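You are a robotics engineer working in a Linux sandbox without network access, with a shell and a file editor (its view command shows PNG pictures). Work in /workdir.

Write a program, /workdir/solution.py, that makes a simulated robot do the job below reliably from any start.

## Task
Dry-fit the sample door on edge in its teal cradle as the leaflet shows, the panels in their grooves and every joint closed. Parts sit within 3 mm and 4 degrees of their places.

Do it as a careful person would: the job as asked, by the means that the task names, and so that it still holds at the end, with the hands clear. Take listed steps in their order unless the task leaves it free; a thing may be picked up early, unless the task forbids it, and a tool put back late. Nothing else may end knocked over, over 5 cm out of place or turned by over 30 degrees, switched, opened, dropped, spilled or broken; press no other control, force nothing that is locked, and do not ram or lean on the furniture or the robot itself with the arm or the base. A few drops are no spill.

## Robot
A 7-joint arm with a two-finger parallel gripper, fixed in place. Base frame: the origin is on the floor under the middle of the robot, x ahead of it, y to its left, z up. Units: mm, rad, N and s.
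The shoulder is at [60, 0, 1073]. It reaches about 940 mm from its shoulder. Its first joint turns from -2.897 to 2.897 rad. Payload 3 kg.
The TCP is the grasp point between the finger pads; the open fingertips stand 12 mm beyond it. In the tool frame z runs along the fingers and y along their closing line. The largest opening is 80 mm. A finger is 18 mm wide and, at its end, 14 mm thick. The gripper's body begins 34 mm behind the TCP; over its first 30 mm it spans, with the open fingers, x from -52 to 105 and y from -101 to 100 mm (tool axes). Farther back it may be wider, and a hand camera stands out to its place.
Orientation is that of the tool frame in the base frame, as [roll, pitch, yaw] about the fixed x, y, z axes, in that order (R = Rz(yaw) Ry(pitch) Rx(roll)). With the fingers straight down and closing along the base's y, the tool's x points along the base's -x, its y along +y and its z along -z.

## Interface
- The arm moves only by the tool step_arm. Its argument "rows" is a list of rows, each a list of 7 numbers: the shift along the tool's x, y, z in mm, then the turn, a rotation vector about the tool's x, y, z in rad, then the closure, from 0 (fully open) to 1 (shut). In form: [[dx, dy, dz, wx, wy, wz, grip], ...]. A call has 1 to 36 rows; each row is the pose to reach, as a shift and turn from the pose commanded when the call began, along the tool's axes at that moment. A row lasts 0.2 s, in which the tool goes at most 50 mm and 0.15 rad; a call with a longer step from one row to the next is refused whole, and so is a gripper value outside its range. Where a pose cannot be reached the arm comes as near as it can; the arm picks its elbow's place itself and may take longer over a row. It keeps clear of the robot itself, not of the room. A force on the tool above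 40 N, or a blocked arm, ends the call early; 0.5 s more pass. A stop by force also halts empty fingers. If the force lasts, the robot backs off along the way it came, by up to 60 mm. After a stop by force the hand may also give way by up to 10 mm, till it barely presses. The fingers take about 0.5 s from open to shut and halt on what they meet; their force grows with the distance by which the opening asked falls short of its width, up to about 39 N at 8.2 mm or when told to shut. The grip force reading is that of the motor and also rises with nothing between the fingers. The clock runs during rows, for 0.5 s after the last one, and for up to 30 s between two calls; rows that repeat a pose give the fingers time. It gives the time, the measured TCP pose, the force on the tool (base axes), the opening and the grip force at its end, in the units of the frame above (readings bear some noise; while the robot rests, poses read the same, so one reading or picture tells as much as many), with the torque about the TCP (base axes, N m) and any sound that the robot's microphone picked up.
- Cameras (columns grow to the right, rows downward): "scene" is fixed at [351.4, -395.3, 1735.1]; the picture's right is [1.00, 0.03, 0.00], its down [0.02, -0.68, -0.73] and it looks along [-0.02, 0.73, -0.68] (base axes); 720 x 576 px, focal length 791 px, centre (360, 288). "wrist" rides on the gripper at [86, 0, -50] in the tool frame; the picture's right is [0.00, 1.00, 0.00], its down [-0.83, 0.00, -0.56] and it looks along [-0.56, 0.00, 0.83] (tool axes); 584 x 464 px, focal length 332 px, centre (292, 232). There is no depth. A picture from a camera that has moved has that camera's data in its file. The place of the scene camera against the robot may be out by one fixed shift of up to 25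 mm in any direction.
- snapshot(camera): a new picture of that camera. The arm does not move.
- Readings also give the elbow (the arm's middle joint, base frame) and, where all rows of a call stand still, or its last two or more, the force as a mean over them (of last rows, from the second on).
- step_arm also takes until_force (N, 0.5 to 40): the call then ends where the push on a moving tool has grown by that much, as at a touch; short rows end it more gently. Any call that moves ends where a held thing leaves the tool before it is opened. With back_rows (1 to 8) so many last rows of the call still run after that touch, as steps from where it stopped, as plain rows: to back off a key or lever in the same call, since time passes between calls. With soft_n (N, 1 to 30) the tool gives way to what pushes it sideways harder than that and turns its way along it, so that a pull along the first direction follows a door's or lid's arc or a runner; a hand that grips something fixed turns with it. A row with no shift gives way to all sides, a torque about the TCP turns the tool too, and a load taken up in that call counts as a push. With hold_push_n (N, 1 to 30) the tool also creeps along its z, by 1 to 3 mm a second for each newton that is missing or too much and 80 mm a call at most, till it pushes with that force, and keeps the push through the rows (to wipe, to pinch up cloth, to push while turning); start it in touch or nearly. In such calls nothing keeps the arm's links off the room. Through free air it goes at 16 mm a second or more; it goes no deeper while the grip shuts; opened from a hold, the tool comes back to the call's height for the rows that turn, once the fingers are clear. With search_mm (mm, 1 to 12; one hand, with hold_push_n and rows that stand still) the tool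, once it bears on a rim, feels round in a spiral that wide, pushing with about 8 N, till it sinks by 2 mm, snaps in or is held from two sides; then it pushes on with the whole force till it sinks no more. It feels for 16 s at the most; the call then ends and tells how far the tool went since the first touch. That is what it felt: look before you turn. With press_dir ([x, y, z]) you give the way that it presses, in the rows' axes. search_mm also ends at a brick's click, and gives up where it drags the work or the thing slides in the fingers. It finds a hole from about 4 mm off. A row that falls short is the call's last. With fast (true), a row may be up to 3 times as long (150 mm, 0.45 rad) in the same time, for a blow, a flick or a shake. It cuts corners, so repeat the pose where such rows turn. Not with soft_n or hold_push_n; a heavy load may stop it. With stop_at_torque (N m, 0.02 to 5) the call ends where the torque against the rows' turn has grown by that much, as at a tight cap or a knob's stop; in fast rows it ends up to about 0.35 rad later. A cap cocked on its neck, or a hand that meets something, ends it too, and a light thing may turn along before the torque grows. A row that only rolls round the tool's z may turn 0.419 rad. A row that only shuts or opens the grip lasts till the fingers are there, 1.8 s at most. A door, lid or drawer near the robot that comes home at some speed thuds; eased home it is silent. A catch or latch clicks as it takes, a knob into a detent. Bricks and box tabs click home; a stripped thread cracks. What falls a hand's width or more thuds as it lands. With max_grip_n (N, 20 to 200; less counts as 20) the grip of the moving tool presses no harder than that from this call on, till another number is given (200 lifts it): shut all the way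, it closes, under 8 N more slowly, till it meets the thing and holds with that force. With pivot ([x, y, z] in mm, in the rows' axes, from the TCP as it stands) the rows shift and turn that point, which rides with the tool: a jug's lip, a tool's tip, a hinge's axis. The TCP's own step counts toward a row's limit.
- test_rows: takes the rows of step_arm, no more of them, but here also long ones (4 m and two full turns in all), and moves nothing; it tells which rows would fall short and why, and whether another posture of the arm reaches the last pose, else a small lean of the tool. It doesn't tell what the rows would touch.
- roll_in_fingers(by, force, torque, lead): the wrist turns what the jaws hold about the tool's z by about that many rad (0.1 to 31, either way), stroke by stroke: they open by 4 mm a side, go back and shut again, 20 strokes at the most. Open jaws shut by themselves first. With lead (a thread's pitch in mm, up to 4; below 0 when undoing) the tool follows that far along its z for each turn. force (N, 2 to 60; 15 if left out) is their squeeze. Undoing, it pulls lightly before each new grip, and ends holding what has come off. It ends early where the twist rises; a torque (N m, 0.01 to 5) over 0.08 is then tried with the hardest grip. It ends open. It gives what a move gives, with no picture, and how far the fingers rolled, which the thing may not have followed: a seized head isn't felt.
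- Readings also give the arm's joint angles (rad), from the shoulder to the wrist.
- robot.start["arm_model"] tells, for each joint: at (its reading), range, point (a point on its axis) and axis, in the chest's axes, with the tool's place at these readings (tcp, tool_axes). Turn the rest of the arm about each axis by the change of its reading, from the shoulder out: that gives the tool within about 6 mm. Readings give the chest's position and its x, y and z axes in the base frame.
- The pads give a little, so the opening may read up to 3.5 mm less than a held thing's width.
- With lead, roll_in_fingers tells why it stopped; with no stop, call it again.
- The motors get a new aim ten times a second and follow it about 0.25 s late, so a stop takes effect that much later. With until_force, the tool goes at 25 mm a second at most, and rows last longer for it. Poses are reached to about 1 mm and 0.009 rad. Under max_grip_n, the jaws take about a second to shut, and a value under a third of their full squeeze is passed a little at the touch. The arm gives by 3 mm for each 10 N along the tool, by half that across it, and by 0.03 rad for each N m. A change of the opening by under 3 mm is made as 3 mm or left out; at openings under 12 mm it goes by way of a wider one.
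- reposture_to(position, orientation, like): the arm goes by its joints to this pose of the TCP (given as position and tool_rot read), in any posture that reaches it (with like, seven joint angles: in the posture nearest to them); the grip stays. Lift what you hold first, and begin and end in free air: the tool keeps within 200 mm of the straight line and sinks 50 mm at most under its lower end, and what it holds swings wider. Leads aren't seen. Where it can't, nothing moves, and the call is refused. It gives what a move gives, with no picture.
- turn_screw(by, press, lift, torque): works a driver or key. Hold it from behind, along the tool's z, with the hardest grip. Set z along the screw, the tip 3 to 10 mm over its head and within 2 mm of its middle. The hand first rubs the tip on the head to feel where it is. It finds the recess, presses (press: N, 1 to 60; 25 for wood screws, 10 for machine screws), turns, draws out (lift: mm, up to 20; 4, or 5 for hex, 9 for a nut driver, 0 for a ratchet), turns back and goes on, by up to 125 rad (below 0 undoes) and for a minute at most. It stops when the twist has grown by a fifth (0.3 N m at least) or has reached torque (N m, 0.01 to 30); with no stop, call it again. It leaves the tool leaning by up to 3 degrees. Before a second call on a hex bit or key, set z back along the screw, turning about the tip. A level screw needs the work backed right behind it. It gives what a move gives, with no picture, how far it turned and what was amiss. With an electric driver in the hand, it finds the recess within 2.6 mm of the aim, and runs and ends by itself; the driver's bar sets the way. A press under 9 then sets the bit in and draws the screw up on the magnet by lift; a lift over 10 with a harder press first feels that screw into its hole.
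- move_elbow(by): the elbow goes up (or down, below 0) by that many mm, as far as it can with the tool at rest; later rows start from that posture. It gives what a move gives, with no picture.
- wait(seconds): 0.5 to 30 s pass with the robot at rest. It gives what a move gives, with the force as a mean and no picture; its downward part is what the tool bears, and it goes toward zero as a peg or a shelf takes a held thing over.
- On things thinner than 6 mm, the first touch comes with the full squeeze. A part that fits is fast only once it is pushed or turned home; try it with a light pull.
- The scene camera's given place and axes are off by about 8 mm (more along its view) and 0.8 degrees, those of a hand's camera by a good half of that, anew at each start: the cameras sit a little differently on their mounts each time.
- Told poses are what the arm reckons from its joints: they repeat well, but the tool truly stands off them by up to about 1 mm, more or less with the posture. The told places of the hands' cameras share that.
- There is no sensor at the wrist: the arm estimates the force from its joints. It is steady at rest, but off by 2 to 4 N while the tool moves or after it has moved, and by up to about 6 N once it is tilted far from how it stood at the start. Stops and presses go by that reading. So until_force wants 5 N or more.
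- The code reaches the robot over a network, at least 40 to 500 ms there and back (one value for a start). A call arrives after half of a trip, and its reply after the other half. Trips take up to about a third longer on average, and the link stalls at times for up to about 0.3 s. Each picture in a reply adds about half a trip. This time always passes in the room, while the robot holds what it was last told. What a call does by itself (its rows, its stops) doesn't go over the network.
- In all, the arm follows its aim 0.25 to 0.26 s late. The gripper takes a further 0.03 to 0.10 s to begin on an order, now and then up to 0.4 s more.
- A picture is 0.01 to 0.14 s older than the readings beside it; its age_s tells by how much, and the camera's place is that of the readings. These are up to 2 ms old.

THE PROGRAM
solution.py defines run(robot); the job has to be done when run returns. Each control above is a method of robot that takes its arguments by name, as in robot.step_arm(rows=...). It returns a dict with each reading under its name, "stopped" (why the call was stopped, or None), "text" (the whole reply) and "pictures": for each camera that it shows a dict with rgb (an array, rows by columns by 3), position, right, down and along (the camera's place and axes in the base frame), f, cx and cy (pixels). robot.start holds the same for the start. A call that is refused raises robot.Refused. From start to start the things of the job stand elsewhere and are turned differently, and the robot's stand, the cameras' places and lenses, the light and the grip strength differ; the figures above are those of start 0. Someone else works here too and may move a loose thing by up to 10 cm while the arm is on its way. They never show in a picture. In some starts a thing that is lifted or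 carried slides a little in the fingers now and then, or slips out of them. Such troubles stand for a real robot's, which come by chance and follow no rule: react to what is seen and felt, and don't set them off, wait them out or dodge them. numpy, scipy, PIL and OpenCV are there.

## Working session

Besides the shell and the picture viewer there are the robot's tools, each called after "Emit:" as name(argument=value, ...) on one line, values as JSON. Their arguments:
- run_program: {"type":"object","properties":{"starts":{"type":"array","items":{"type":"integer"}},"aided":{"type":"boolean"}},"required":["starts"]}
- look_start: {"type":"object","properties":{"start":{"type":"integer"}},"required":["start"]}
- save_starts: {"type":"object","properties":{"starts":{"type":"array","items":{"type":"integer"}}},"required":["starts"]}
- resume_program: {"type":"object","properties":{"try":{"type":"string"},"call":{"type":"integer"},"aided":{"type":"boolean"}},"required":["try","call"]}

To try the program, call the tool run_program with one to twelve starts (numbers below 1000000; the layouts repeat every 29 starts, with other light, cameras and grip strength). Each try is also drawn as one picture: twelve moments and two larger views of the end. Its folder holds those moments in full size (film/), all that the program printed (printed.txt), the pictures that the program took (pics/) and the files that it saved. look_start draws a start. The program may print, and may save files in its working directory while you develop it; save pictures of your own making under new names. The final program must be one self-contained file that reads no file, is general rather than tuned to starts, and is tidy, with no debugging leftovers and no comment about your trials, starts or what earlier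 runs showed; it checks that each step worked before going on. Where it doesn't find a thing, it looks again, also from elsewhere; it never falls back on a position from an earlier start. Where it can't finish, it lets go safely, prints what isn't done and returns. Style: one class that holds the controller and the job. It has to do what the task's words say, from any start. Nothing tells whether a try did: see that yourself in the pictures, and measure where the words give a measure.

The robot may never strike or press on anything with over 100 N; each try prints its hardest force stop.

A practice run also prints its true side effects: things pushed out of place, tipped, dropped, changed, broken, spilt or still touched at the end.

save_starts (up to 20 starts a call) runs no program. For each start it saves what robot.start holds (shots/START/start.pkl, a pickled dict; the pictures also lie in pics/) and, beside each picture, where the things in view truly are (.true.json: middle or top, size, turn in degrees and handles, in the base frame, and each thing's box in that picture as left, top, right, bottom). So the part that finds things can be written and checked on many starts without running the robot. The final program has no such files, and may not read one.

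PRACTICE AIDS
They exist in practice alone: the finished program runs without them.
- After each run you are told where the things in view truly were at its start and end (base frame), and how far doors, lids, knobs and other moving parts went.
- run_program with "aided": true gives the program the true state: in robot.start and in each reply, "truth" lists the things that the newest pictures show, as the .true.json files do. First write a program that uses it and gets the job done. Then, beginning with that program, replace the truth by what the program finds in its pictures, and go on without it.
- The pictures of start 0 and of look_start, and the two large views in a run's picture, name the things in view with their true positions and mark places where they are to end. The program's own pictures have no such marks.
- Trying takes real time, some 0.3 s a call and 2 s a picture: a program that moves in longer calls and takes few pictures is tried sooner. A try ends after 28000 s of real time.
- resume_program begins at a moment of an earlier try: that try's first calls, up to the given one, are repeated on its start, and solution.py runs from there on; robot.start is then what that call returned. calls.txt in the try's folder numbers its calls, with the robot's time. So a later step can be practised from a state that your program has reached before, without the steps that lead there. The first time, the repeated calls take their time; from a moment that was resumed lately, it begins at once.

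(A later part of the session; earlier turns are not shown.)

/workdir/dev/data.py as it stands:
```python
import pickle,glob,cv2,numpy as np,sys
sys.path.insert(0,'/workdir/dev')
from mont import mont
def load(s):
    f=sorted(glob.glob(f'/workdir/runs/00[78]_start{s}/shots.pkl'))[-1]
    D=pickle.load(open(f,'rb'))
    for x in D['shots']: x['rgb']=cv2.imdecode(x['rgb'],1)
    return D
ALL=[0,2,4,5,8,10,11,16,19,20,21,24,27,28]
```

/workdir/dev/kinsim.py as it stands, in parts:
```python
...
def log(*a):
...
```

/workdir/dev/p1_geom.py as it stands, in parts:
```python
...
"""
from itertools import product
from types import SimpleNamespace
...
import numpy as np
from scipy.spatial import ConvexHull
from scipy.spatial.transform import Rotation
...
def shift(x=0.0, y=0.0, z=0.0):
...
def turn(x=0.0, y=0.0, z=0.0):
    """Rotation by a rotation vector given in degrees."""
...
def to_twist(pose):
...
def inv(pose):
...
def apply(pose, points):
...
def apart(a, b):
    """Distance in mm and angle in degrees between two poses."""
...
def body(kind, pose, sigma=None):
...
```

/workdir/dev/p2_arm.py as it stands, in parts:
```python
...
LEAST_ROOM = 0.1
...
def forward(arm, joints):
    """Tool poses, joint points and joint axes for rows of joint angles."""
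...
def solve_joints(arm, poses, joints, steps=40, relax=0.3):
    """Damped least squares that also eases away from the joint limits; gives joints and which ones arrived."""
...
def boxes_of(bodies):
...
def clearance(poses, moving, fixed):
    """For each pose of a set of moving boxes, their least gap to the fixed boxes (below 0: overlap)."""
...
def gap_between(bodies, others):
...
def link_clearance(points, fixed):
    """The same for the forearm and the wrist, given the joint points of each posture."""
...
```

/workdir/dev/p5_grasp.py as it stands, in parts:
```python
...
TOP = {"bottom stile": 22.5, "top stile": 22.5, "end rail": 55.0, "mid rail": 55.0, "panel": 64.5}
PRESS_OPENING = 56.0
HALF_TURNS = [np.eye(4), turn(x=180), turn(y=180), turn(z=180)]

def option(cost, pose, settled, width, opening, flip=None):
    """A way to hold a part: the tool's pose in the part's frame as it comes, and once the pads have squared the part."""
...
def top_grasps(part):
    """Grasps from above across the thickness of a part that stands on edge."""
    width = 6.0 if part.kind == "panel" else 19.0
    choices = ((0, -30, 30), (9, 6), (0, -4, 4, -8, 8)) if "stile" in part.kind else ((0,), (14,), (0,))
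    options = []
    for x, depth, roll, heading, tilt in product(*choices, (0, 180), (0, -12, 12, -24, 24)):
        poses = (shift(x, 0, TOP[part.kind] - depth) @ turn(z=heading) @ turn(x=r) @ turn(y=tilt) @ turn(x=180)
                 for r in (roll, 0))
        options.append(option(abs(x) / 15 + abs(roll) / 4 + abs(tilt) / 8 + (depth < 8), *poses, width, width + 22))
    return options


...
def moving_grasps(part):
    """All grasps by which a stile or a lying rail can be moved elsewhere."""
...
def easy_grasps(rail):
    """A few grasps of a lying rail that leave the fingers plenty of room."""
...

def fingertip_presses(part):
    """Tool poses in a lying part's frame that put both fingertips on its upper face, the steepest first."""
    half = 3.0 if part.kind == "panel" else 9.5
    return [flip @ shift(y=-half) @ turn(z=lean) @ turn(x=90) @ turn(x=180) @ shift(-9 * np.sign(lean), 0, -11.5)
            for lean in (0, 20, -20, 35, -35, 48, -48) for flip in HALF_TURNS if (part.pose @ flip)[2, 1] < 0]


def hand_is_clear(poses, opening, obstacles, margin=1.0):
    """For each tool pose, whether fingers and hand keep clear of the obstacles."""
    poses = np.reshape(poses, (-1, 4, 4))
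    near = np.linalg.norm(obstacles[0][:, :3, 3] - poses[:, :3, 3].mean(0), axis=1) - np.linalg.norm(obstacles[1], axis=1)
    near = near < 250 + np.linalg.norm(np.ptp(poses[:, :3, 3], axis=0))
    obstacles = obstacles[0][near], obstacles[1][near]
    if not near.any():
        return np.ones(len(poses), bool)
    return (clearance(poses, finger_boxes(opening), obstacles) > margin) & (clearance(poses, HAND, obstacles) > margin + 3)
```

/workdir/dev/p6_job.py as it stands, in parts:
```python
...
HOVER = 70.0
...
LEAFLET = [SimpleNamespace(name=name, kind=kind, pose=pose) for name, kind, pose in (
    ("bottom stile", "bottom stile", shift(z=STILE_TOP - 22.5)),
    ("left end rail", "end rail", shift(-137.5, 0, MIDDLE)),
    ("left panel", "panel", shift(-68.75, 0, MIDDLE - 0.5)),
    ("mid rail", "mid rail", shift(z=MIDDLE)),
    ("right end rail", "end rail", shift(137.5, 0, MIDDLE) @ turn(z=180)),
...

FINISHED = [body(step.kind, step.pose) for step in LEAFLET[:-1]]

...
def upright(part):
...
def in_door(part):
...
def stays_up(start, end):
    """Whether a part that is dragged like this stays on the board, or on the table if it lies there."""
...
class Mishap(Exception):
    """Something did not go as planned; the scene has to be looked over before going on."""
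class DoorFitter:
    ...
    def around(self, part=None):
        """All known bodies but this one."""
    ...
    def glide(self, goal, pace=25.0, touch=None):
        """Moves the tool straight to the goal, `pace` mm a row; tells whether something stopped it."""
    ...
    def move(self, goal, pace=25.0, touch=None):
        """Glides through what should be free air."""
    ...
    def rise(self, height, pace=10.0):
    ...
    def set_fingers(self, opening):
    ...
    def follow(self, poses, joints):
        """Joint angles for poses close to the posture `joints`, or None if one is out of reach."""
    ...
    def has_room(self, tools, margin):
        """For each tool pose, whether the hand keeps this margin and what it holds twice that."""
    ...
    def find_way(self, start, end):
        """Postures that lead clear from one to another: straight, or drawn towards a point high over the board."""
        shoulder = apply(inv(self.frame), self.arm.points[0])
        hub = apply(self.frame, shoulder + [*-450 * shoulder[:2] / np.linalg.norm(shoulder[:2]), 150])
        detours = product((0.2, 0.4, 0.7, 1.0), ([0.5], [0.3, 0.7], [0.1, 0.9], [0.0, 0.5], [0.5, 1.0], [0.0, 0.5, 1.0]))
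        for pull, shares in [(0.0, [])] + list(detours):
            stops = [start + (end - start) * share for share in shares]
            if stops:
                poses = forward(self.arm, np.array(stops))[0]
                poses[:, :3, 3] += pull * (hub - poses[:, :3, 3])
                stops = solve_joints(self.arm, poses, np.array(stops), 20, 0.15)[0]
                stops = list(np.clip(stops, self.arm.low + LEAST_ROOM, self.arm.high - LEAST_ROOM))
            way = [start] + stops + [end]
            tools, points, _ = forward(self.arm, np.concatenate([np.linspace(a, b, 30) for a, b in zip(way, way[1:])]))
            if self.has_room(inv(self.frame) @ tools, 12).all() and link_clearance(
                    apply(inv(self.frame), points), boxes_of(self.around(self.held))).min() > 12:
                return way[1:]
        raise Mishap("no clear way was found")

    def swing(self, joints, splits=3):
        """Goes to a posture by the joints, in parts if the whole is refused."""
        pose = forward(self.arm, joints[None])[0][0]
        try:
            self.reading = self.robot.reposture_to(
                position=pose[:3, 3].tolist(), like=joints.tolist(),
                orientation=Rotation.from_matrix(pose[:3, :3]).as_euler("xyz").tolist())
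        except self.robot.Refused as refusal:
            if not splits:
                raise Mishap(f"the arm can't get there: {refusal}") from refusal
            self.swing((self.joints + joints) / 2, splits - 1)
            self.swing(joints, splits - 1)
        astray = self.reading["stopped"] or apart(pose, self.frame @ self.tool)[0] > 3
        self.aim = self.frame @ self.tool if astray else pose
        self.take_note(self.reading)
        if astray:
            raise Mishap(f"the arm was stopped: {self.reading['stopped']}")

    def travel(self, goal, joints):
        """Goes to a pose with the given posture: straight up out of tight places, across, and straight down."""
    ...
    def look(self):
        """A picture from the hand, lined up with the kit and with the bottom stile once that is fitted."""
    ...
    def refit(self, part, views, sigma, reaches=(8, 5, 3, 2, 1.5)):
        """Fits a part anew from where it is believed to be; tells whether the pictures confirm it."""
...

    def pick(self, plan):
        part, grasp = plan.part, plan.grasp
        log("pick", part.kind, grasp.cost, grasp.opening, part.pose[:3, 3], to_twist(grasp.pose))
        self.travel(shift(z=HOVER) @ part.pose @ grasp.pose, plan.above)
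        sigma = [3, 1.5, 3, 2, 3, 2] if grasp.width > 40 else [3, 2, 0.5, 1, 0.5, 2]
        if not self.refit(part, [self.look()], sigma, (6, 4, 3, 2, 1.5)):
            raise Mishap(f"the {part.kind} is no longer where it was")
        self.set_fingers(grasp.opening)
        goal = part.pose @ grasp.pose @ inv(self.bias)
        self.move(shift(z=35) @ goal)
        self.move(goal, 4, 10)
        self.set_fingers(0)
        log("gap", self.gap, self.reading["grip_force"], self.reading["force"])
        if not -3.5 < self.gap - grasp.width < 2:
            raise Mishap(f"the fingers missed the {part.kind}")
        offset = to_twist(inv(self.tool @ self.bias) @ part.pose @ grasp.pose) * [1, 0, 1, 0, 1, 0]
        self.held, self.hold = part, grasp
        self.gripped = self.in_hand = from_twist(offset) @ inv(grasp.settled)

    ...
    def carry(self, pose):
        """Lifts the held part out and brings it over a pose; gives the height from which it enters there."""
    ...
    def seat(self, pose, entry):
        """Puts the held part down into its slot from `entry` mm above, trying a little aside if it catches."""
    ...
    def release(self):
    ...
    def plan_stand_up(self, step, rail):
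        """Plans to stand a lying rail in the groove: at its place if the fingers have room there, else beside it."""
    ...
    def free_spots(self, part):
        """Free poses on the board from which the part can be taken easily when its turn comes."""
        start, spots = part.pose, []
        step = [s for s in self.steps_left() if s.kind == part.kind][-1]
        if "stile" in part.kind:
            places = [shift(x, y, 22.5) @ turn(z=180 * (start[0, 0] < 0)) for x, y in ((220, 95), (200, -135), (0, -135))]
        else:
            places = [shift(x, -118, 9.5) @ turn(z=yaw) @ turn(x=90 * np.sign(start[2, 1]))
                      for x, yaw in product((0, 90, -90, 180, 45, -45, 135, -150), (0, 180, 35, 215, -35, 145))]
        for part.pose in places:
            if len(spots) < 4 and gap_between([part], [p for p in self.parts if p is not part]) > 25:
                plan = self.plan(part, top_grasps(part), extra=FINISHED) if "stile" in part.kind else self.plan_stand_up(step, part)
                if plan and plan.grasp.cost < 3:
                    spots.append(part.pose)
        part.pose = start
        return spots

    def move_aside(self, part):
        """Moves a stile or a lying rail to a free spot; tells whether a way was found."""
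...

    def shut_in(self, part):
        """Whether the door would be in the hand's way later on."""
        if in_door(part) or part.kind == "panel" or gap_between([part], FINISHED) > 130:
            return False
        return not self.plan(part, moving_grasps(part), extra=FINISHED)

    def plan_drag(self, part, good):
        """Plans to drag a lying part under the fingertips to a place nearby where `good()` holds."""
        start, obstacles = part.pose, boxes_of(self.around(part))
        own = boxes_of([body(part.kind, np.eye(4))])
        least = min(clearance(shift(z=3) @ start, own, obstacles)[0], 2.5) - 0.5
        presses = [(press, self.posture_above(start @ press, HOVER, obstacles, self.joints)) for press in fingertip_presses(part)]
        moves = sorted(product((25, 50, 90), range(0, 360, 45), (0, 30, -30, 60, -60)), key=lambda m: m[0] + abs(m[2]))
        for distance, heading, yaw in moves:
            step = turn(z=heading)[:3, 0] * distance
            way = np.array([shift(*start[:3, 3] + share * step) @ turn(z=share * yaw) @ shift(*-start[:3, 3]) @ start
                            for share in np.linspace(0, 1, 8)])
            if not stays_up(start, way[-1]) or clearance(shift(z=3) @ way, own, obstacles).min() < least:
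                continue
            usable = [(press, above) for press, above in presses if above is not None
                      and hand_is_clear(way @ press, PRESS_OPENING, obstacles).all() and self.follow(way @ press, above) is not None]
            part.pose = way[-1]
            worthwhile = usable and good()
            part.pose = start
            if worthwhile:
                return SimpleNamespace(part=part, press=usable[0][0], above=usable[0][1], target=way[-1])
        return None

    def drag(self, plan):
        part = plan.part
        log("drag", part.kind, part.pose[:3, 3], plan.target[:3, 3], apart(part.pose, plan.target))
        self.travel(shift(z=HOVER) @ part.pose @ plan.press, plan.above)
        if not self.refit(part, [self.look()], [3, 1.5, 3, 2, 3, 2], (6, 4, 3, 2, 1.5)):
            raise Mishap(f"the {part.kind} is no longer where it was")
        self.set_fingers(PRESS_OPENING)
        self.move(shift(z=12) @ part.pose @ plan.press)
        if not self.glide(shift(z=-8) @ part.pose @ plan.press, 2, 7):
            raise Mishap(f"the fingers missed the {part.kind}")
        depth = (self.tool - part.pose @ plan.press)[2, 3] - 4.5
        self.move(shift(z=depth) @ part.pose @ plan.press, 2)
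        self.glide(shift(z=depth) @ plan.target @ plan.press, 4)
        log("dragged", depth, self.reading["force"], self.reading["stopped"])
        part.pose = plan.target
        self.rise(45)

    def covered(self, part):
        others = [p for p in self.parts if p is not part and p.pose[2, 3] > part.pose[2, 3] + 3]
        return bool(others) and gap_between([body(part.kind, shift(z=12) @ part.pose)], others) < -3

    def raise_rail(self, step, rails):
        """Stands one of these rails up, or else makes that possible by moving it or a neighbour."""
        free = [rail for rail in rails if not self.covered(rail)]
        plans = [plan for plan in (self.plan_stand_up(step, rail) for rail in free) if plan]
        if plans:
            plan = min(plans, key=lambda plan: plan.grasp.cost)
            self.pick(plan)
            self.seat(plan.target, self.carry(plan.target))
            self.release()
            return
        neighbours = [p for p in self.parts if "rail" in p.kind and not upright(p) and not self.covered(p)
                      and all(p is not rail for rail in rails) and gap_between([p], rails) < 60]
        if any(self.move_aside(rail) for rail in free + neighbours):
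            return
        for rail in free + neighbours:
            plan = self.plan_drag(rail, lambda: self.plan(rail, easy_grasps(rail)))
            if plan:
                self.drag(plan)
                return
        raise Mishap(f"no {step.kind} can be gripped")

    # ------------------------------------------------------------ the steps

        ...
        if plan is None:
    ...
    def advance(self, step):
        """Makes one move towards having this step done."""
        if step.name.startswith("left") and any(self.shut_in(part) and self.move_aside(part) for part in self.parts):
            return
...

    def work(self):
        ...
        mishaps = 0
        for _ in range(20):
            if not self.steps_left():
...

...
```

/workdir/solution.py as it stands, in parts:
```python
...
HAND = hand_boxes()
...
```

```bash
cd /workdir/dev; python - <<'P'
s=open('p5_grasp.py').read()
a=s.index("def fingertip_presses("); b=s.index("def hand_is_clear(")
s=s[:a]+'''def fingertip_presses(part):
    """Ways to put both fingertips on the upper face of a lying part; wide apart they steer it best."""
    half = 3.0 if part.kind == "panel" else 9.5
    spreads = [(56, 0, 0)] + [(22, place, 0) for place in (-25, 25)] + list(product([12], (0, -30, 30), (-45, 45, 90)))
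    options = []
    for flip in (flip for flip in HALF_TURNS if (part.pose @ flip)[2, 1] < 0):
        for (opening, place, yaw), lean in product(spreads, (0, 20, -20, 35, -35, 48, -48)):
            pose = (flip @ shift(0, -half, place) @ turn(y=yaw) @ turn(z=lean) @ turn(x=-90)
                    @ shift(-9 * np.sign(lean), 0, -11.5))
            options.append(option(abs(lean) / 30 - opening / 15 + abs(place) / 30, pose, pose, 0.0, opening))
    return sorted(options, key=lambda press: press.cost)


'''+s[b:]
s=s.replace("PRESS_OPENING = 56.0\n","")
open('p5_grasp.py','w').write(s)

s=open('p6_job.py').read()
s=s.replace("pull * (hub - poses[:, :3, 3])","pull * (hub - poses[:, :3, 3]) * [0.3, 0.3, 1]")
a=s.index("    def shut_in("); b=s.index("    def covered(")
s=s[:a]+'''    def plan_drag(self, part, good):
        """Plans to drag a lying part under the fingertips to a place nearby where `good()` holds."""
        start, obstacles = part.pose, boxes_of(self.around(part))
        own = boxes_of([body(part.kind, np.eye(4))])
        least = min(clearance(shift(z=3) @ start, own, obstacles)[0], 2.5) - 0.5
        presses = list(islice(filter(None, (self.plan(part, [press]) for press in fingertip_presses(part))), 8))
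        moves = sorted(product((25, 50, 90), range(0, 360, 45), (0, 30, -30, 60, -60)), key=lambda m: m[0] + abs(m[2]))
        for distance, heading, yaw in moves if presses else []:
            step = turn(z=heading)[:3, 0] * distance
            way = np.array([shift(*start[:3, 3] + share * step) @ turn(z=share * yaw) @ shift(*-start[:3, 3]) @ start
                            for share in np.linspace(0, 1, 8)])
            if not stays_up(start, way[-1]) or clearance(shift(z=3) @ way, own, obstacles).min() < least:
                continue
            plan = next((plan for plan in presses if hand_is_clear(way @ plan.grasp.pose, plan.grasp.opening, obstacles).all()
                         and self.follow(way @ plan.grasp.pose, plan.above) is not None), None)
            part.pose = way[-1]
            worthwhile = plan and good()
            part.pose = start
            if worthwhile:
                plan.target = way[-1]
                return plan
        return None

    def drag(self, plan):
        part, press = plan.part, plan.grasp.pose
        log("drag", part.kind, part.pose[:3, 3], plan.target[:3, 3], apart(part.pose, plan.target), plan.grasp.opening, plan.grasp.cost)
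        self.hover(plan)
        self.move(shift(z=12) @ part.pose @ press)
        if not self.glide(shift(z=-8) @ part.pose @ press, 2, 7):
            raise Mishap(f"the fingers missed the {part.kind}")
        depth = (self.tool - part.pose @ press)[2, 3] - 4.5
        self.move(shift(z=depth) @ part.pose @ press, 2)
        self.glide(shift(z=depth) @ plan.target @ press, 4)
        log("dragged", depth, self.reading["force"], self.reading["stopped"])
        part.pose = plan.target
        self.rise(45)

    def fetch(self, parts):
        """Makes one of these parts easier to grip, by moving it or what is in its way; tells whether that could be done."""
        neighbours = [p for p in self.parts if p.kind != "panel" and not in_door(p)
                      and all(p is not part for part in parts) and gap_between([p], parts) < 60]
        free = [part for part in parts + neighbours if not self.covered(part)]
        if any(self.move_aside(part) for part in free):
            return True
        for rail in (part for part in free if "rail" in part.kind):
            plan = self.plan_drag(rail, lambda: self.plan(rail, easy_grasps(rail)))
            if plan:
                self.drag(plan)
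                return True
        return False

    def shut_in(self, part):
        """Whether the door would be in the arm's way to this part later on."""
        return not (in_door(part) or part.kind == "panel" or self.plan(part, moving_grasps(part), extra=FINISHED))

'''+s[b:]
a=s.index("    def raise_rail("); b=s.index("    # ------------------------------------------------------------ the steps")
s=s[:a]+'''    def raise_rail(self, step, rails):
        """Stands one of these rails up, or else works towards that."""
        plans = [plan for plan in (self.plan_stand_up(step, rail) for rail in rails if not self.covered(rail)) if plan]
        if plans:
            plan = min(plans, key=lambda plan: plan.grasp.cost)
            self.pick(plan)
            self.seat(plan.target, self.carry(plan.target))
            self.release()
        elif not self.fetch(rails):
            raise Mishap(f"no {step.kind} can be gripped")

'''+s[b:]
s=s.replace('''step.name.startswith("left") and any(self.shut_in(part) and self.move_aside(part) for part in self.parts):''','''step is LEAFLET[1] and any(self.shut_in(part) and self.fetch([part]) for part in self.parts):''')
a=s.index("    def pick(self, plan):"); b=s.index("        goal = part.pose @ grasp.pose @ inv(self.bias)")
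s=s[:a]+'''    def hover(self, plan):
        """Goes over a part, measures it from close by and sets the fingers."""
        part, grasp = plan.part, plan.grasp
        self.set_fingers(80)
        self.travel(shift(z=HOVER) @ part.pose @ grasp.pose, plan.above)
        sigma = [2, 2, 0.4, 1, 0.4, 2] if upright(part) else [3, 1.5, 3, 2, 3, 2]
        if not self.refit(part, [self.look()], sigma, (8, 6, 4, 3, 2, 1.5)):
            raise Mishap(f"the {part.kind} is no longer where it was")
        self.set_fingers(grasp.opening)

    def pick(self, plan):
        part, grasp = plan.part, plan.grasp
        log("pick", part.kind, grasp.cost, grasp.opening, part.pose[:3, 3], to_twist(grasp.pose))
        self.hover(plan)
'''+s[b:]
s=s.replace("for _ in range(20):","for _ in range(24):")
open('p6_job.py','w').write(s)
s=open('p1_geom.py').read()
s=s.replace("from itertools import product","from itertools import islice, product")
open('p1_geom.py','w').write(s)
P
python - <<'P'
import sys; sys.path.insert(0,'/workdir/dev')
from lib import *
r=body('end rail',shift(z=9.5)@turn(x=90))
for p in fingertip_presses(r)[::25]:
    T=r.pose@p.pose
    c=np.array([[x,y,11.5] for x in(-9,9) for y in(-p.opening/2-7,p.opening/2+7)])
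    print(T[:3,2].round(2),apply(T,c).round(1).tolist())
P
(timeout 560 python kinsim.py $(seq 0 2 28) > k1.txt 2>&1 &  timeout 560 python kinsim.py $(seq 1 2 27) > k2.txt 2>&1; wait); sort -n k1.txt k2.txt | cut -c1-160
```

```text
[ 0. -0. -1.] [[-9.0, 35.0, 19.0], [-9.0, -35.0, 19.0], [9.0, 35.0, 19.0], [9.0, -35.0, 19.0]]
[ 0.24  0.24 -0.94] [[-9.2, 9.2, 19.0], [9.2, -9.2, 19.0], [2.8, 21.2, 25.2], [21.2, 2.8, 25.2]]
[-0. -0. -1.] [[15.6, 27.2, 19.0], [-2.8, 45.6, 19.0], [2.8, 14.4, 19.0], [-15.6, 32.8, 19.0]]
[-0.57 -0.   -0.82] [[0.0, -43.0, 19.0], [0.0, -7.0, 19.0], [-14.7, -43.0, 29.3], [-14.7, -7.0, 29.3]]
[ 0.24  0.24 -0.94] [[21.2, 32.8, 25.2], [2.8, 51.2, 25.2], [9.2, 20.8, 19.0], [-9.2, 39.2, 19.0]]
[ 0.   -0.57 -0.82] [[13.0, -30.0, 19.0], [-13.0, -30.0, 19.0], [13.0, -44.7, 29.3], [-13.0, -44.7, 29.3]]
[-0.53 -0.53 -0.67] [[-17.7, 30.7, 32.4], [0.7, 12.3, 32.4], [-9.2, 39.2, 19.0], [9.2, 20.8, 19.0]]
0 6 38 bot0.0 end0.8 pan0.0 mid0.0 mid0.0 end2.7 pan0.0 top2.0 []
1 10 51 bot0.0 top0.0 end3.3 pan0.0 mid0.8 mid0.0 end2.3 end0.8 pan0.0 top0.0 []
2 8 47 bot0.0 end0.5 pan0.0 mid2.3 mid0.8 mid0.0 end1.8 pan0.0 top2.0 []
3 10 51 bot0.0 end3.8 end0.0 pan0.0 mid2.2 mid0.0 end1.5 end2.3 pan0.0 top2.0 []
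4 6 43 bot0.0 end0.8 pan0.0 mid0.0 mid0.0 end3.7 pan0.0 top2.0 []
5 5 16 bot0.0 end1.8 pan0.0 mid3.3 MISHAP:no clear way was found FAIL
6 28 51 bot0.0 top0.0 drag:end[18. 18.  0.]30 end4.0 end0.0 pan0.0 mid0.8 mid0.0 end1.3 pan0.0 top0.0 []
7 29 49 bot0.0 drag:end[50.  0.  0.]0 SHORT SHORT end4.3 end0.8 pan0.0 mid3.3 mid0.0 end0.8 pan0.0 top2.0 []
8 15 63 bot0.0 top2.0 end0.5 end3.8 end0.0 pan0.0 mid0.8 mid0.0 end1.5 end0.8 pan0.0 top0.0 []
9 24 16 bot0.0 top0.0 drag:end[25.  0.  0.]0 drag:end[25.  0.  0.]0 end3.7 MISHAP:no clear way was found FAIL
10 7 46 bot0.0 end3.5 end0.0 pan0.0 mid1.5 mid0.8 mid0.0 end4.7 pan0.0 top2.0 []
11 8 38 bot0.0 end0.8 pan0.0 mid1.3 mid0.0 end2.8 pan0.0 MISHAP:the top stile can't be gripped MISHAP:the top stile can't be gripped MISHAP:the top stile can't 
12 11 45 bot0.0 mid1.5 end3.0 end0.0 pan0.0 mid0.8 mid0.0 end3.7 pan0.0 top2.0 []
13 10 47 bot0.0 end0.8 pan0.0 mid3.8 mid0.0 end3.7 end1.3 pan0.0 top2.0 []
14 6 43 bot0.0 end0.8 pan0.0 mid0.8 mid0.0 end4.8 end0.0 pan0.0 top3.0 []
15 12 48 bot0.0 drag:mid[25.  0.  0.]0 end3.2 pan0.0 mid1.3 mid0.8 mid0.0 end0.8 pan0.0 top2.0 []
16 10 56 bot0.0 top0.0 end2.3 pan0.0 mid3.2 mid0.8 mid0.0 end2.8 pan0.0 top0.0 []
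17 9 50 bot0.0 top0.0 end3.0 end0.0 pan0.0 mid0.0 mid0.0 end7.7 end0.0 pan0.0 top0.0 []
18 8 52 bot0.0 end0.8 pan0.0 mid1.3 mid0.0 end2.3 end0.8 pan0.0 top2.0 []
19 16 44 bot0.0 end0.0 pan0.0 mid0.8 mid0.0 end5.3 end0.8 pan0.0 top3.0 []
20 18 53 bot3.5 top0.0 end9.3 end3.8 end0.0 pan0.0 mid4.7 mid0.0 end0.8 pan0.0 top0.0 []
21 12 40 bot0.0 end2.8 pan0.0 mid0.8 mid0.0 end0.8 pan0.0 top2.0 []
22 5 38 bot0.0 end2.8 pan0.0 mid0.8 mid0.0 end0.8 pan0.0 top2.0 []
23 8 45 bot0.0 end4.3 end0.0 pan0.0 mid1.0 mid0.0 end2.3 pan0.0 top2.0 []
24 32 56 bot0.0 top0.0 mid0.0 end3.3 pan0.0 mid0.8 mid0.0 end4.3 end0.8 pan0.0 top0.0 []
25 10 49 bot0.0 end6.2 end0.0 pan0.0 mid0.8 mid0.0 end2.5 end2.3 pan0.0 top2.0 []
26 12 48 bot0.0 end1.8 end4.3 end0.0 pan0.0 mid0.0 mid0.0 end2.3 pan0.0 MISHAP:the top stile can't be gripped MISHAP:the top stile can't be gripped MISHAP:the t
27 12 54 bot0.0 top1.0 end2.8 pan0.0 mid0.8 mid0.0 end3.2 end0.8 pan0.0 top0.0 []
28 9 54 bot0.0 top0.0 end0.5 pan0.0 mid0.8 mid0.0 end0.5 end0.8 pan0.0 top0.0 []
```

```bash
cd /workdir/dev; cat > t17.py <<'P'
from kinsim import *
class S2(Sim):
    def find_way(s,a,b):
        try: return super().find_way(a,b)
        except Mishap:
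            print('from',a,'to',b)
            tools,points,_=forward(s.arm,np.linspace(a,b,8)); tools=inv(s.frame)@tools; obs=boxes_of(s.around(s.held))
            print(tools[:,:3,3].round().tolist())
            print('   held',clearance(tools@s.in_hand,boxes_of([body(s.held.kind,np.eye(4))]),obs).round(),'hand',clearance(tools,HAND,obs).round(),'link',link_clearance(apply(inv(s.frame),points),obs).round())
            raise
    def shut_in(s,p):
        if p.kind=='top stile':
            pl=s.plan(p,moving_grasps(p),extra=FINISHED); print('top',pl and (pl.grasp.cost,to_twist(pl.grasp.pose)), s.free_spots(p))
        return super().shut_in(p)
for lay in map(int,sys.argv[1:]):
    print('==',lay)
    try: S2(lay).work()
    except (Mishap,KeyboardInterrupt): pass
P
python t17.py 5 9 11 26
```

```text
== 5
top (2.0, array([ 0. ,  0. , 13.5,  3. ,  0. ,  0. ])) [array([[  1. ,   0. ,   0. , 220. ],
       [  0. ,   1. ,   0. ,  95. ],
       [  0. ,   0. ,   1. ,  22.5],
       [  0. ,   0. ,   0. ,   1. ]]), array([[   1. ,    0. ,    0. ,  200. ],
       [   0. ,    1. ,    0. , -135. ],
       [   0. ,    0. ,    1. ,   22.5],
       [   0. ,    0. ,    0. ,    1. ]]), array([[   1. ,    0. ,    0. ,    0. ],
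       [   0. ,    1. ,    0. , -135. ],
       [   0. ,    0. ,    1. ,   22.5],
       [   0. ,    0. ,    0. ,    1. ]])]
from [ 0.77  1.11  0.06  1.06  0.18  0.78 -0.88] to [ 0.29  0.32  0.12  2.41  0.11  0.66 -2.82]
[[-407.0, -5.0, 71.0], [-351.0, 3.0, 72.0], [-293.0, 2.0, 73.0], [-233.0, -9.0, 74.0], [-173.0, -30.0, 75.0], [-113.0, -61.0, 76.0], [-55.0, -100.0, 76.0], [0.0, -148.0, 76.0]]
   held [ 44.  29.  26.  -9. -30. -30.   2.  45.] hand [ 78.  53.  20.  -4. -22. -31. -25.  20.] link [ 91.  76.  46. -10. -58. -34.   6.  50.]
== 9
top (2.0, array([ 0. ,  0. , 13.5,  3. ,  0. ,  0. ])) [array([[  1. ,   0. ,   0. , 220. ],
       [  0. ,   1. ,   0. ,  95. ],
       [  0. ,   0. ,   1. ,  22.5],
       [  0. ,   0. ,   0. ,   1. ]]), array([[   1. ,    0. ,    0. ,  200. ],
       [   0. ,    1. ,    0. , -135. ],
       [   0. ,    0. ,    1. ,   22.5],
       [   0. ,    0. ,    0. ,    1. ]])]
top (0.0, array([ 0.  ,  0.  , 13.5 ,  3.14,  0.  ,  0.  ])) [array([[  1. ,   0. ,   0. , 220. ],
       [  0. ,   1. ,   0. ,  95. ],
       [  0. ,   0. ,   1. ,  22.5],
       [  0. ,   0. ,   0. ,   1. ]]), array([[   1. ,    0. ,    0. ,  200. ],
       [   0. ,    1. ,    0. , -135. ],
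       [   0. ,    0. ,    1. ,   22.5],
       [   0. ,    0. ,    0. ,    1. ]])]
top (0.0, array([ 0.  ,  0.  , 13.5 ,  3.14,  0.  ,  0.  ])) [array([[  1. ,   0. ,   0. , 220. ],
       [  0. ,   1. ,   0. ,  95. ],
       [  0. ,   0. ,   1. ,  22.5],
       [  0. ,   0. ,   0. ,   1. ]]), array([[   1. ,    0. ,    0. ,  200. ],
       [   0. ,    1. ,    0. , -135. ],
       [   0. ,    0. ,    1. ,   22.5],
       [   0. ,    0. ,    0. ,    1. ]])]
top (0.0, array([ 0.  ,  0.  , 13.5 ,  3.14,  0.  ,  0.  ])) [array([[  1. ,   0. ,   0. , 220. ],
       [  0. ,   1. ,   0. ,  95. ],
       [  0. ,   0. ,   1. ,  22.5],
       [  0. ,   0. ,   0. ,   1. ]]), array([[   1. ,    0. ,    0. ,  200. ],
       [   0. ,    1. ,    0. , -135. ],
       [   0. ,    0. ,    1. ,   22.5],
       [   0. ,    0. ,    0. ,    1. ]])]
from [-0.74  0.93  0.81  2.3  -1.97  0.01 -2.59] to [ 1.5   0.91 -1.23  1.75 -2.2  -0.23 -3.15]
[[-36.0, -169.0, 54.0], [-26.0, -202.0, -30.0], [7.0, -215.0, -87.0], [44.0, -194.0, -107.0], [60.0, -141.0, -85.0], [37.0, -74.0, -20.0], [-33.0, -21.0, 86.0], [-137.0, -9.0, 224.0]]
   held [ 35. -36.  15.  30.   1. -65. -13.  40.] hand [ 29. -12. -45. -40. -45. -38.  25.  87.] link [ 33.   3. -48. -66. -57. -39.  60. 137.]
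== 11
top None [array([[  1. ,   0. ,   0. , 220. ],
       [  0. ,   1. ,   0. ,  95. ],
       [  0. ,   0. ,   1. ,  22.5],
       [  0. ,   0. ,   0. ,   1. ]])]
== 26
top None [array([[   1. ,    0. ,    0. ,  200. ],
       [   0. ,    1. ,    0. , -135. ],
       [   0. ,    0. ,    1. ,   22.5],
       [   0. ,    0. ,    0. ,    1. ]])]
top None []
top None [array([[   1. ,    0. ,    0. ,  200. ],
       [   0. ,    1. ,    0. , -135. ],
       [   0. ,    0. ,    1. ,   22.5],
       [   0. ,    0. ,    0. ,    1. ]])]
```

```bash
cd /workdir/dev; python - <<'P'
s=open('p5_grasp.py').read()
s=s.replace("(9, 6), (0, -4, 4, -8, 8))","(9, 6), (0, -3, 3, -5.5, 5.5, -8, 8))")
open('p5_grasp.py','w').write(s)
s=open('p1_geom.py').read()
s=s.replace("from scipy.spatial import ConvexHull","from scipy.sparse.csgraph import dijkstra\nfrom scipy.spatial import ConvexHull")
open('p1_geom.py','w').write(s)
s=open('p6_job.py').read()
s=s.replace("((220, 95), (200, -135), (0, -135))","((216, 95), (200, -135), (0, -135))")
a=s.index("    def find_way("); b=s.index("    def swing(")
s=s[:a]+'''    def swings_clear(self, start, end):
        tools, points, _ = forward(self.arm, np.linspace(start, end, 10 + int(20 * np.abs(end - start).max())))
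        return (link_clearance(apply(inv(self.frame), points), boxes_of(self.around(self.held))).min() > 12
                and self.has_room(inv(self.frame) @ tools, 12).all())

    def find_way(self, start, end):
        """The shortest clear way between two postures, by way of postures drawn towards a point high over the board."""
        shoulder = apply(inv(self.frame), self.arm.points[0])
        hub = apply(self.frame, shoulder + [*-450 * shoulder[:2] / np.linalg.norm(shoulder[:2]), 150])
        stops = np.repeat(np.linspace(start, end, 5), 5, axis=0)
        poses = forward(self.arm, stops)[0]
        poses[:, :3, 3] += np.tile([0.12, 0.25, 0.45, 0.7, 1.0], 5)[:, None] * (hub - poses[:, :3, 3]) * [0.3, 0.3, 1]
        stops = np.clip(solve_joints(self.arm, poses, stops, 16, 0.1)[0], self.arm.low + LEAST_ROOM, self.arm.high - LEAST_ROOM)
        stops = np.vstack([start, end, stops])
        lengths = 1 + np.linalg.norm(stops[:, None] - stops, axis=2)
        while True:
            onward, way = dijkstra(lengths, indices=1, return_predecessors=True)[1], [0]
            if onward[0] < 0:
                raise Mishap("no clear way was found")
            while way[-1] != 1:
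                way.append(onward[way[-1]])
            blocked = next(((a, b) for a, b in zip(way, way[1:]) if not self.swings_clear(stops[a], stops[b])), None)
            if blocked is None:
                return stops[way[1:]]
            lengths[blocked] = lengths[blocked[::-1]] = 0

'''+s[b:]
s=s.replace("FINISHED = [body(step.kind, step.pose) for step in LEAFLET[:-1]]","FINISHED = [body(step.kind, shift(y=y) @ step.pose) for step in LEAFLET[:-1] for y in (-1, 1)]")
open('p6_job.py','w').write(s)
P
(timeout 560 python kinsim.py $(seq 0 2 28) > k1.txt 2>&1 &  timeout 560 python kinsim.py $(seq 1 2 27) > k2.txt 2>&1; wait); sort -n k1.txt k2.txt | cut -c1-160
```

```text
0 8 34 bot0.0 end0.8 pan0.0 mid0.0 mid0.0 end2.7 pan0.0 top2.0 []
1 12 44 bot0.0 top0.0 end3.3 pan0.0 mid0.8 mid0.0 end2.3 end0.8 pan0.0 top0.0 []
2 8 44 bot0.0 end0.5 pan0.0 mid2.3 mid0.8 mid0.0 end1.8 pan0.0 top2.0 []
3 10 47 bot0.0 end3.8 end0.0 pan0.0 mid2.2 mid0.0 end1.5 end2.3 pan0.0 top2.0 []
4 7 38 bot0.0 end0.8 pan0.0 mid0.0 mid0.0 end3.7 pan0.0 top2.0 []
5 11 52 bot0.0 end1.8 pan0.0 mid3.3 mid0.8 mid0.0 end2.3 end0.8 pan0.0 top2.0 []
6 29 45 bot0.0 top0.0 drag:end[18. 18.  0.]30 end4.0 end0.0 pan0.0 mid0.8 mid0.0 end1.3 pan0.0 top0.0 []
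7 31 46 bot0.0 drag:end[50.  0.  0.]0 SHORT SHORT end4.3 end0.8 pan0.0 mid3.3 mid0.0 end0.8 pan0.0 top2.0 []
8 18 58 bot0.0 top1.4 end0.5 end3.8 end0.0 pan0.0 mid0.8 mid0.0 end1.5 end0.8 pan0.0 top0.0 []
9 39 48 bot0.0 top0.0 drag:end[25.  0.  0.]0 drag:end[25.  0.  0.]0 end3.7 pan0.0 mid0.0 mid0.0 end6.2 end0.8 pan0.0 top0.0 []
10 10 44 bot0.0 end3.5 end0.0 pan0.0 mid1.5 mid0.8 mid0.0 end4.7 pan0.0 top2.0 []
11 7 36 bot0.0 end0.8 pan0.0 mid1.3 mid0.0 end2.8 pan0.0 MISHAP:the top stile can't be gripped MISHAP:the top stile can't be gripped MISHAP:the top stile can't 
12 13 42 bot0.0 mid1.5 end3.0 end0.0 pan0.0 mid0.8 mid0.0 end3.7 pan0.0 top2.0 []
13 11 43 bot0.0 end0.8 pan0.0 mid3.8 mid0.0 end3.7 end1.3 pan0.0 top2.0 []
14 8 40 bot0.0 end0.8 pan0.0 mid0.8 mid0.0 end4.8 end0.0 pan0.0 top3.0 []
15 14 43 bot0.0 drag:mid[25.  0.  0.]0 end3.2 pan0.0 mid1.3 mid0.8 mid0.0 end0.8 pan0.0 top2.0 []
16 12 47 bot0.0 top0.0 end2.3 pan0.0 mid3.2 mid0.8 mid0.0 end2.8 pan0.0 top0.0 []
17 11 46 bot0.0 top0.0 end3.0 end0.0 pan0.0 mid0.0 mid0.0 end7.7 end0.0 pan0.0 top0.0 []
18 10 48 bot0.0 end0.8 pan0.0 mid1.3 mid0.0 end2.3 end0.8 pan0.0 top2.0 []
19 18 39 bot0.0 end0.0 pan0.0 mid0.8 mid0.0 end5.3 end0.8 pan0.0 top3.0 []
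20 18 45 bot3.5 top0.0 end9.3 end3.8 end0.0 pan0.0 mid4.7 mid0.0 end0.8 pan0.0 top0.0 []
21 12 38 bot0.0 end2.8 pan0.0 mid0.8 mid0.0 end0.8 pan0.0 top2.0 []
22 6 35 bot0.0 end2.8 pan0.0 mid0.8 mid0.0 end0.8 pan0.0 top2.0 []
23 10 43 bot0.0 end4.3 end0.0 pan0.0 mid1.0 mid0.0 end2.3 pan0.0 top2.0 []
24 31 48 bot0.0 top0.0 mid0.0 end3.3 pan0.0 mid0.8 mid0.0 end4.3 end0.8 pan0.0 top0.0 []
25 12 44 bot0.0 end6.2 end0.0 pan0.0 mid0.8 mid0.0 end2.5 end2.3 pan0.0 top2.0 []
26 268 30 bot0.0 top4.4 drag:end[-18. -18.   0.]30 drag:end[-25.   0.   0.]0 drag:end[25.  0.  0.]0 drag:end[-25.   0.   0.]0 drag:end[25.  0.  0.]0 drag:end[-2
27 14 46 bot0.0 top0.8 end2.8 pan0.0 mid0.8 mid0.0 end3.2 end0.8 pan0.0 top0.0 []
28 12 46 bot0.0 top0.0 end0.5 pan0.0 mid0.8 mid0.0 end0.5 end0.8 pan0.0 top0.0 []
```

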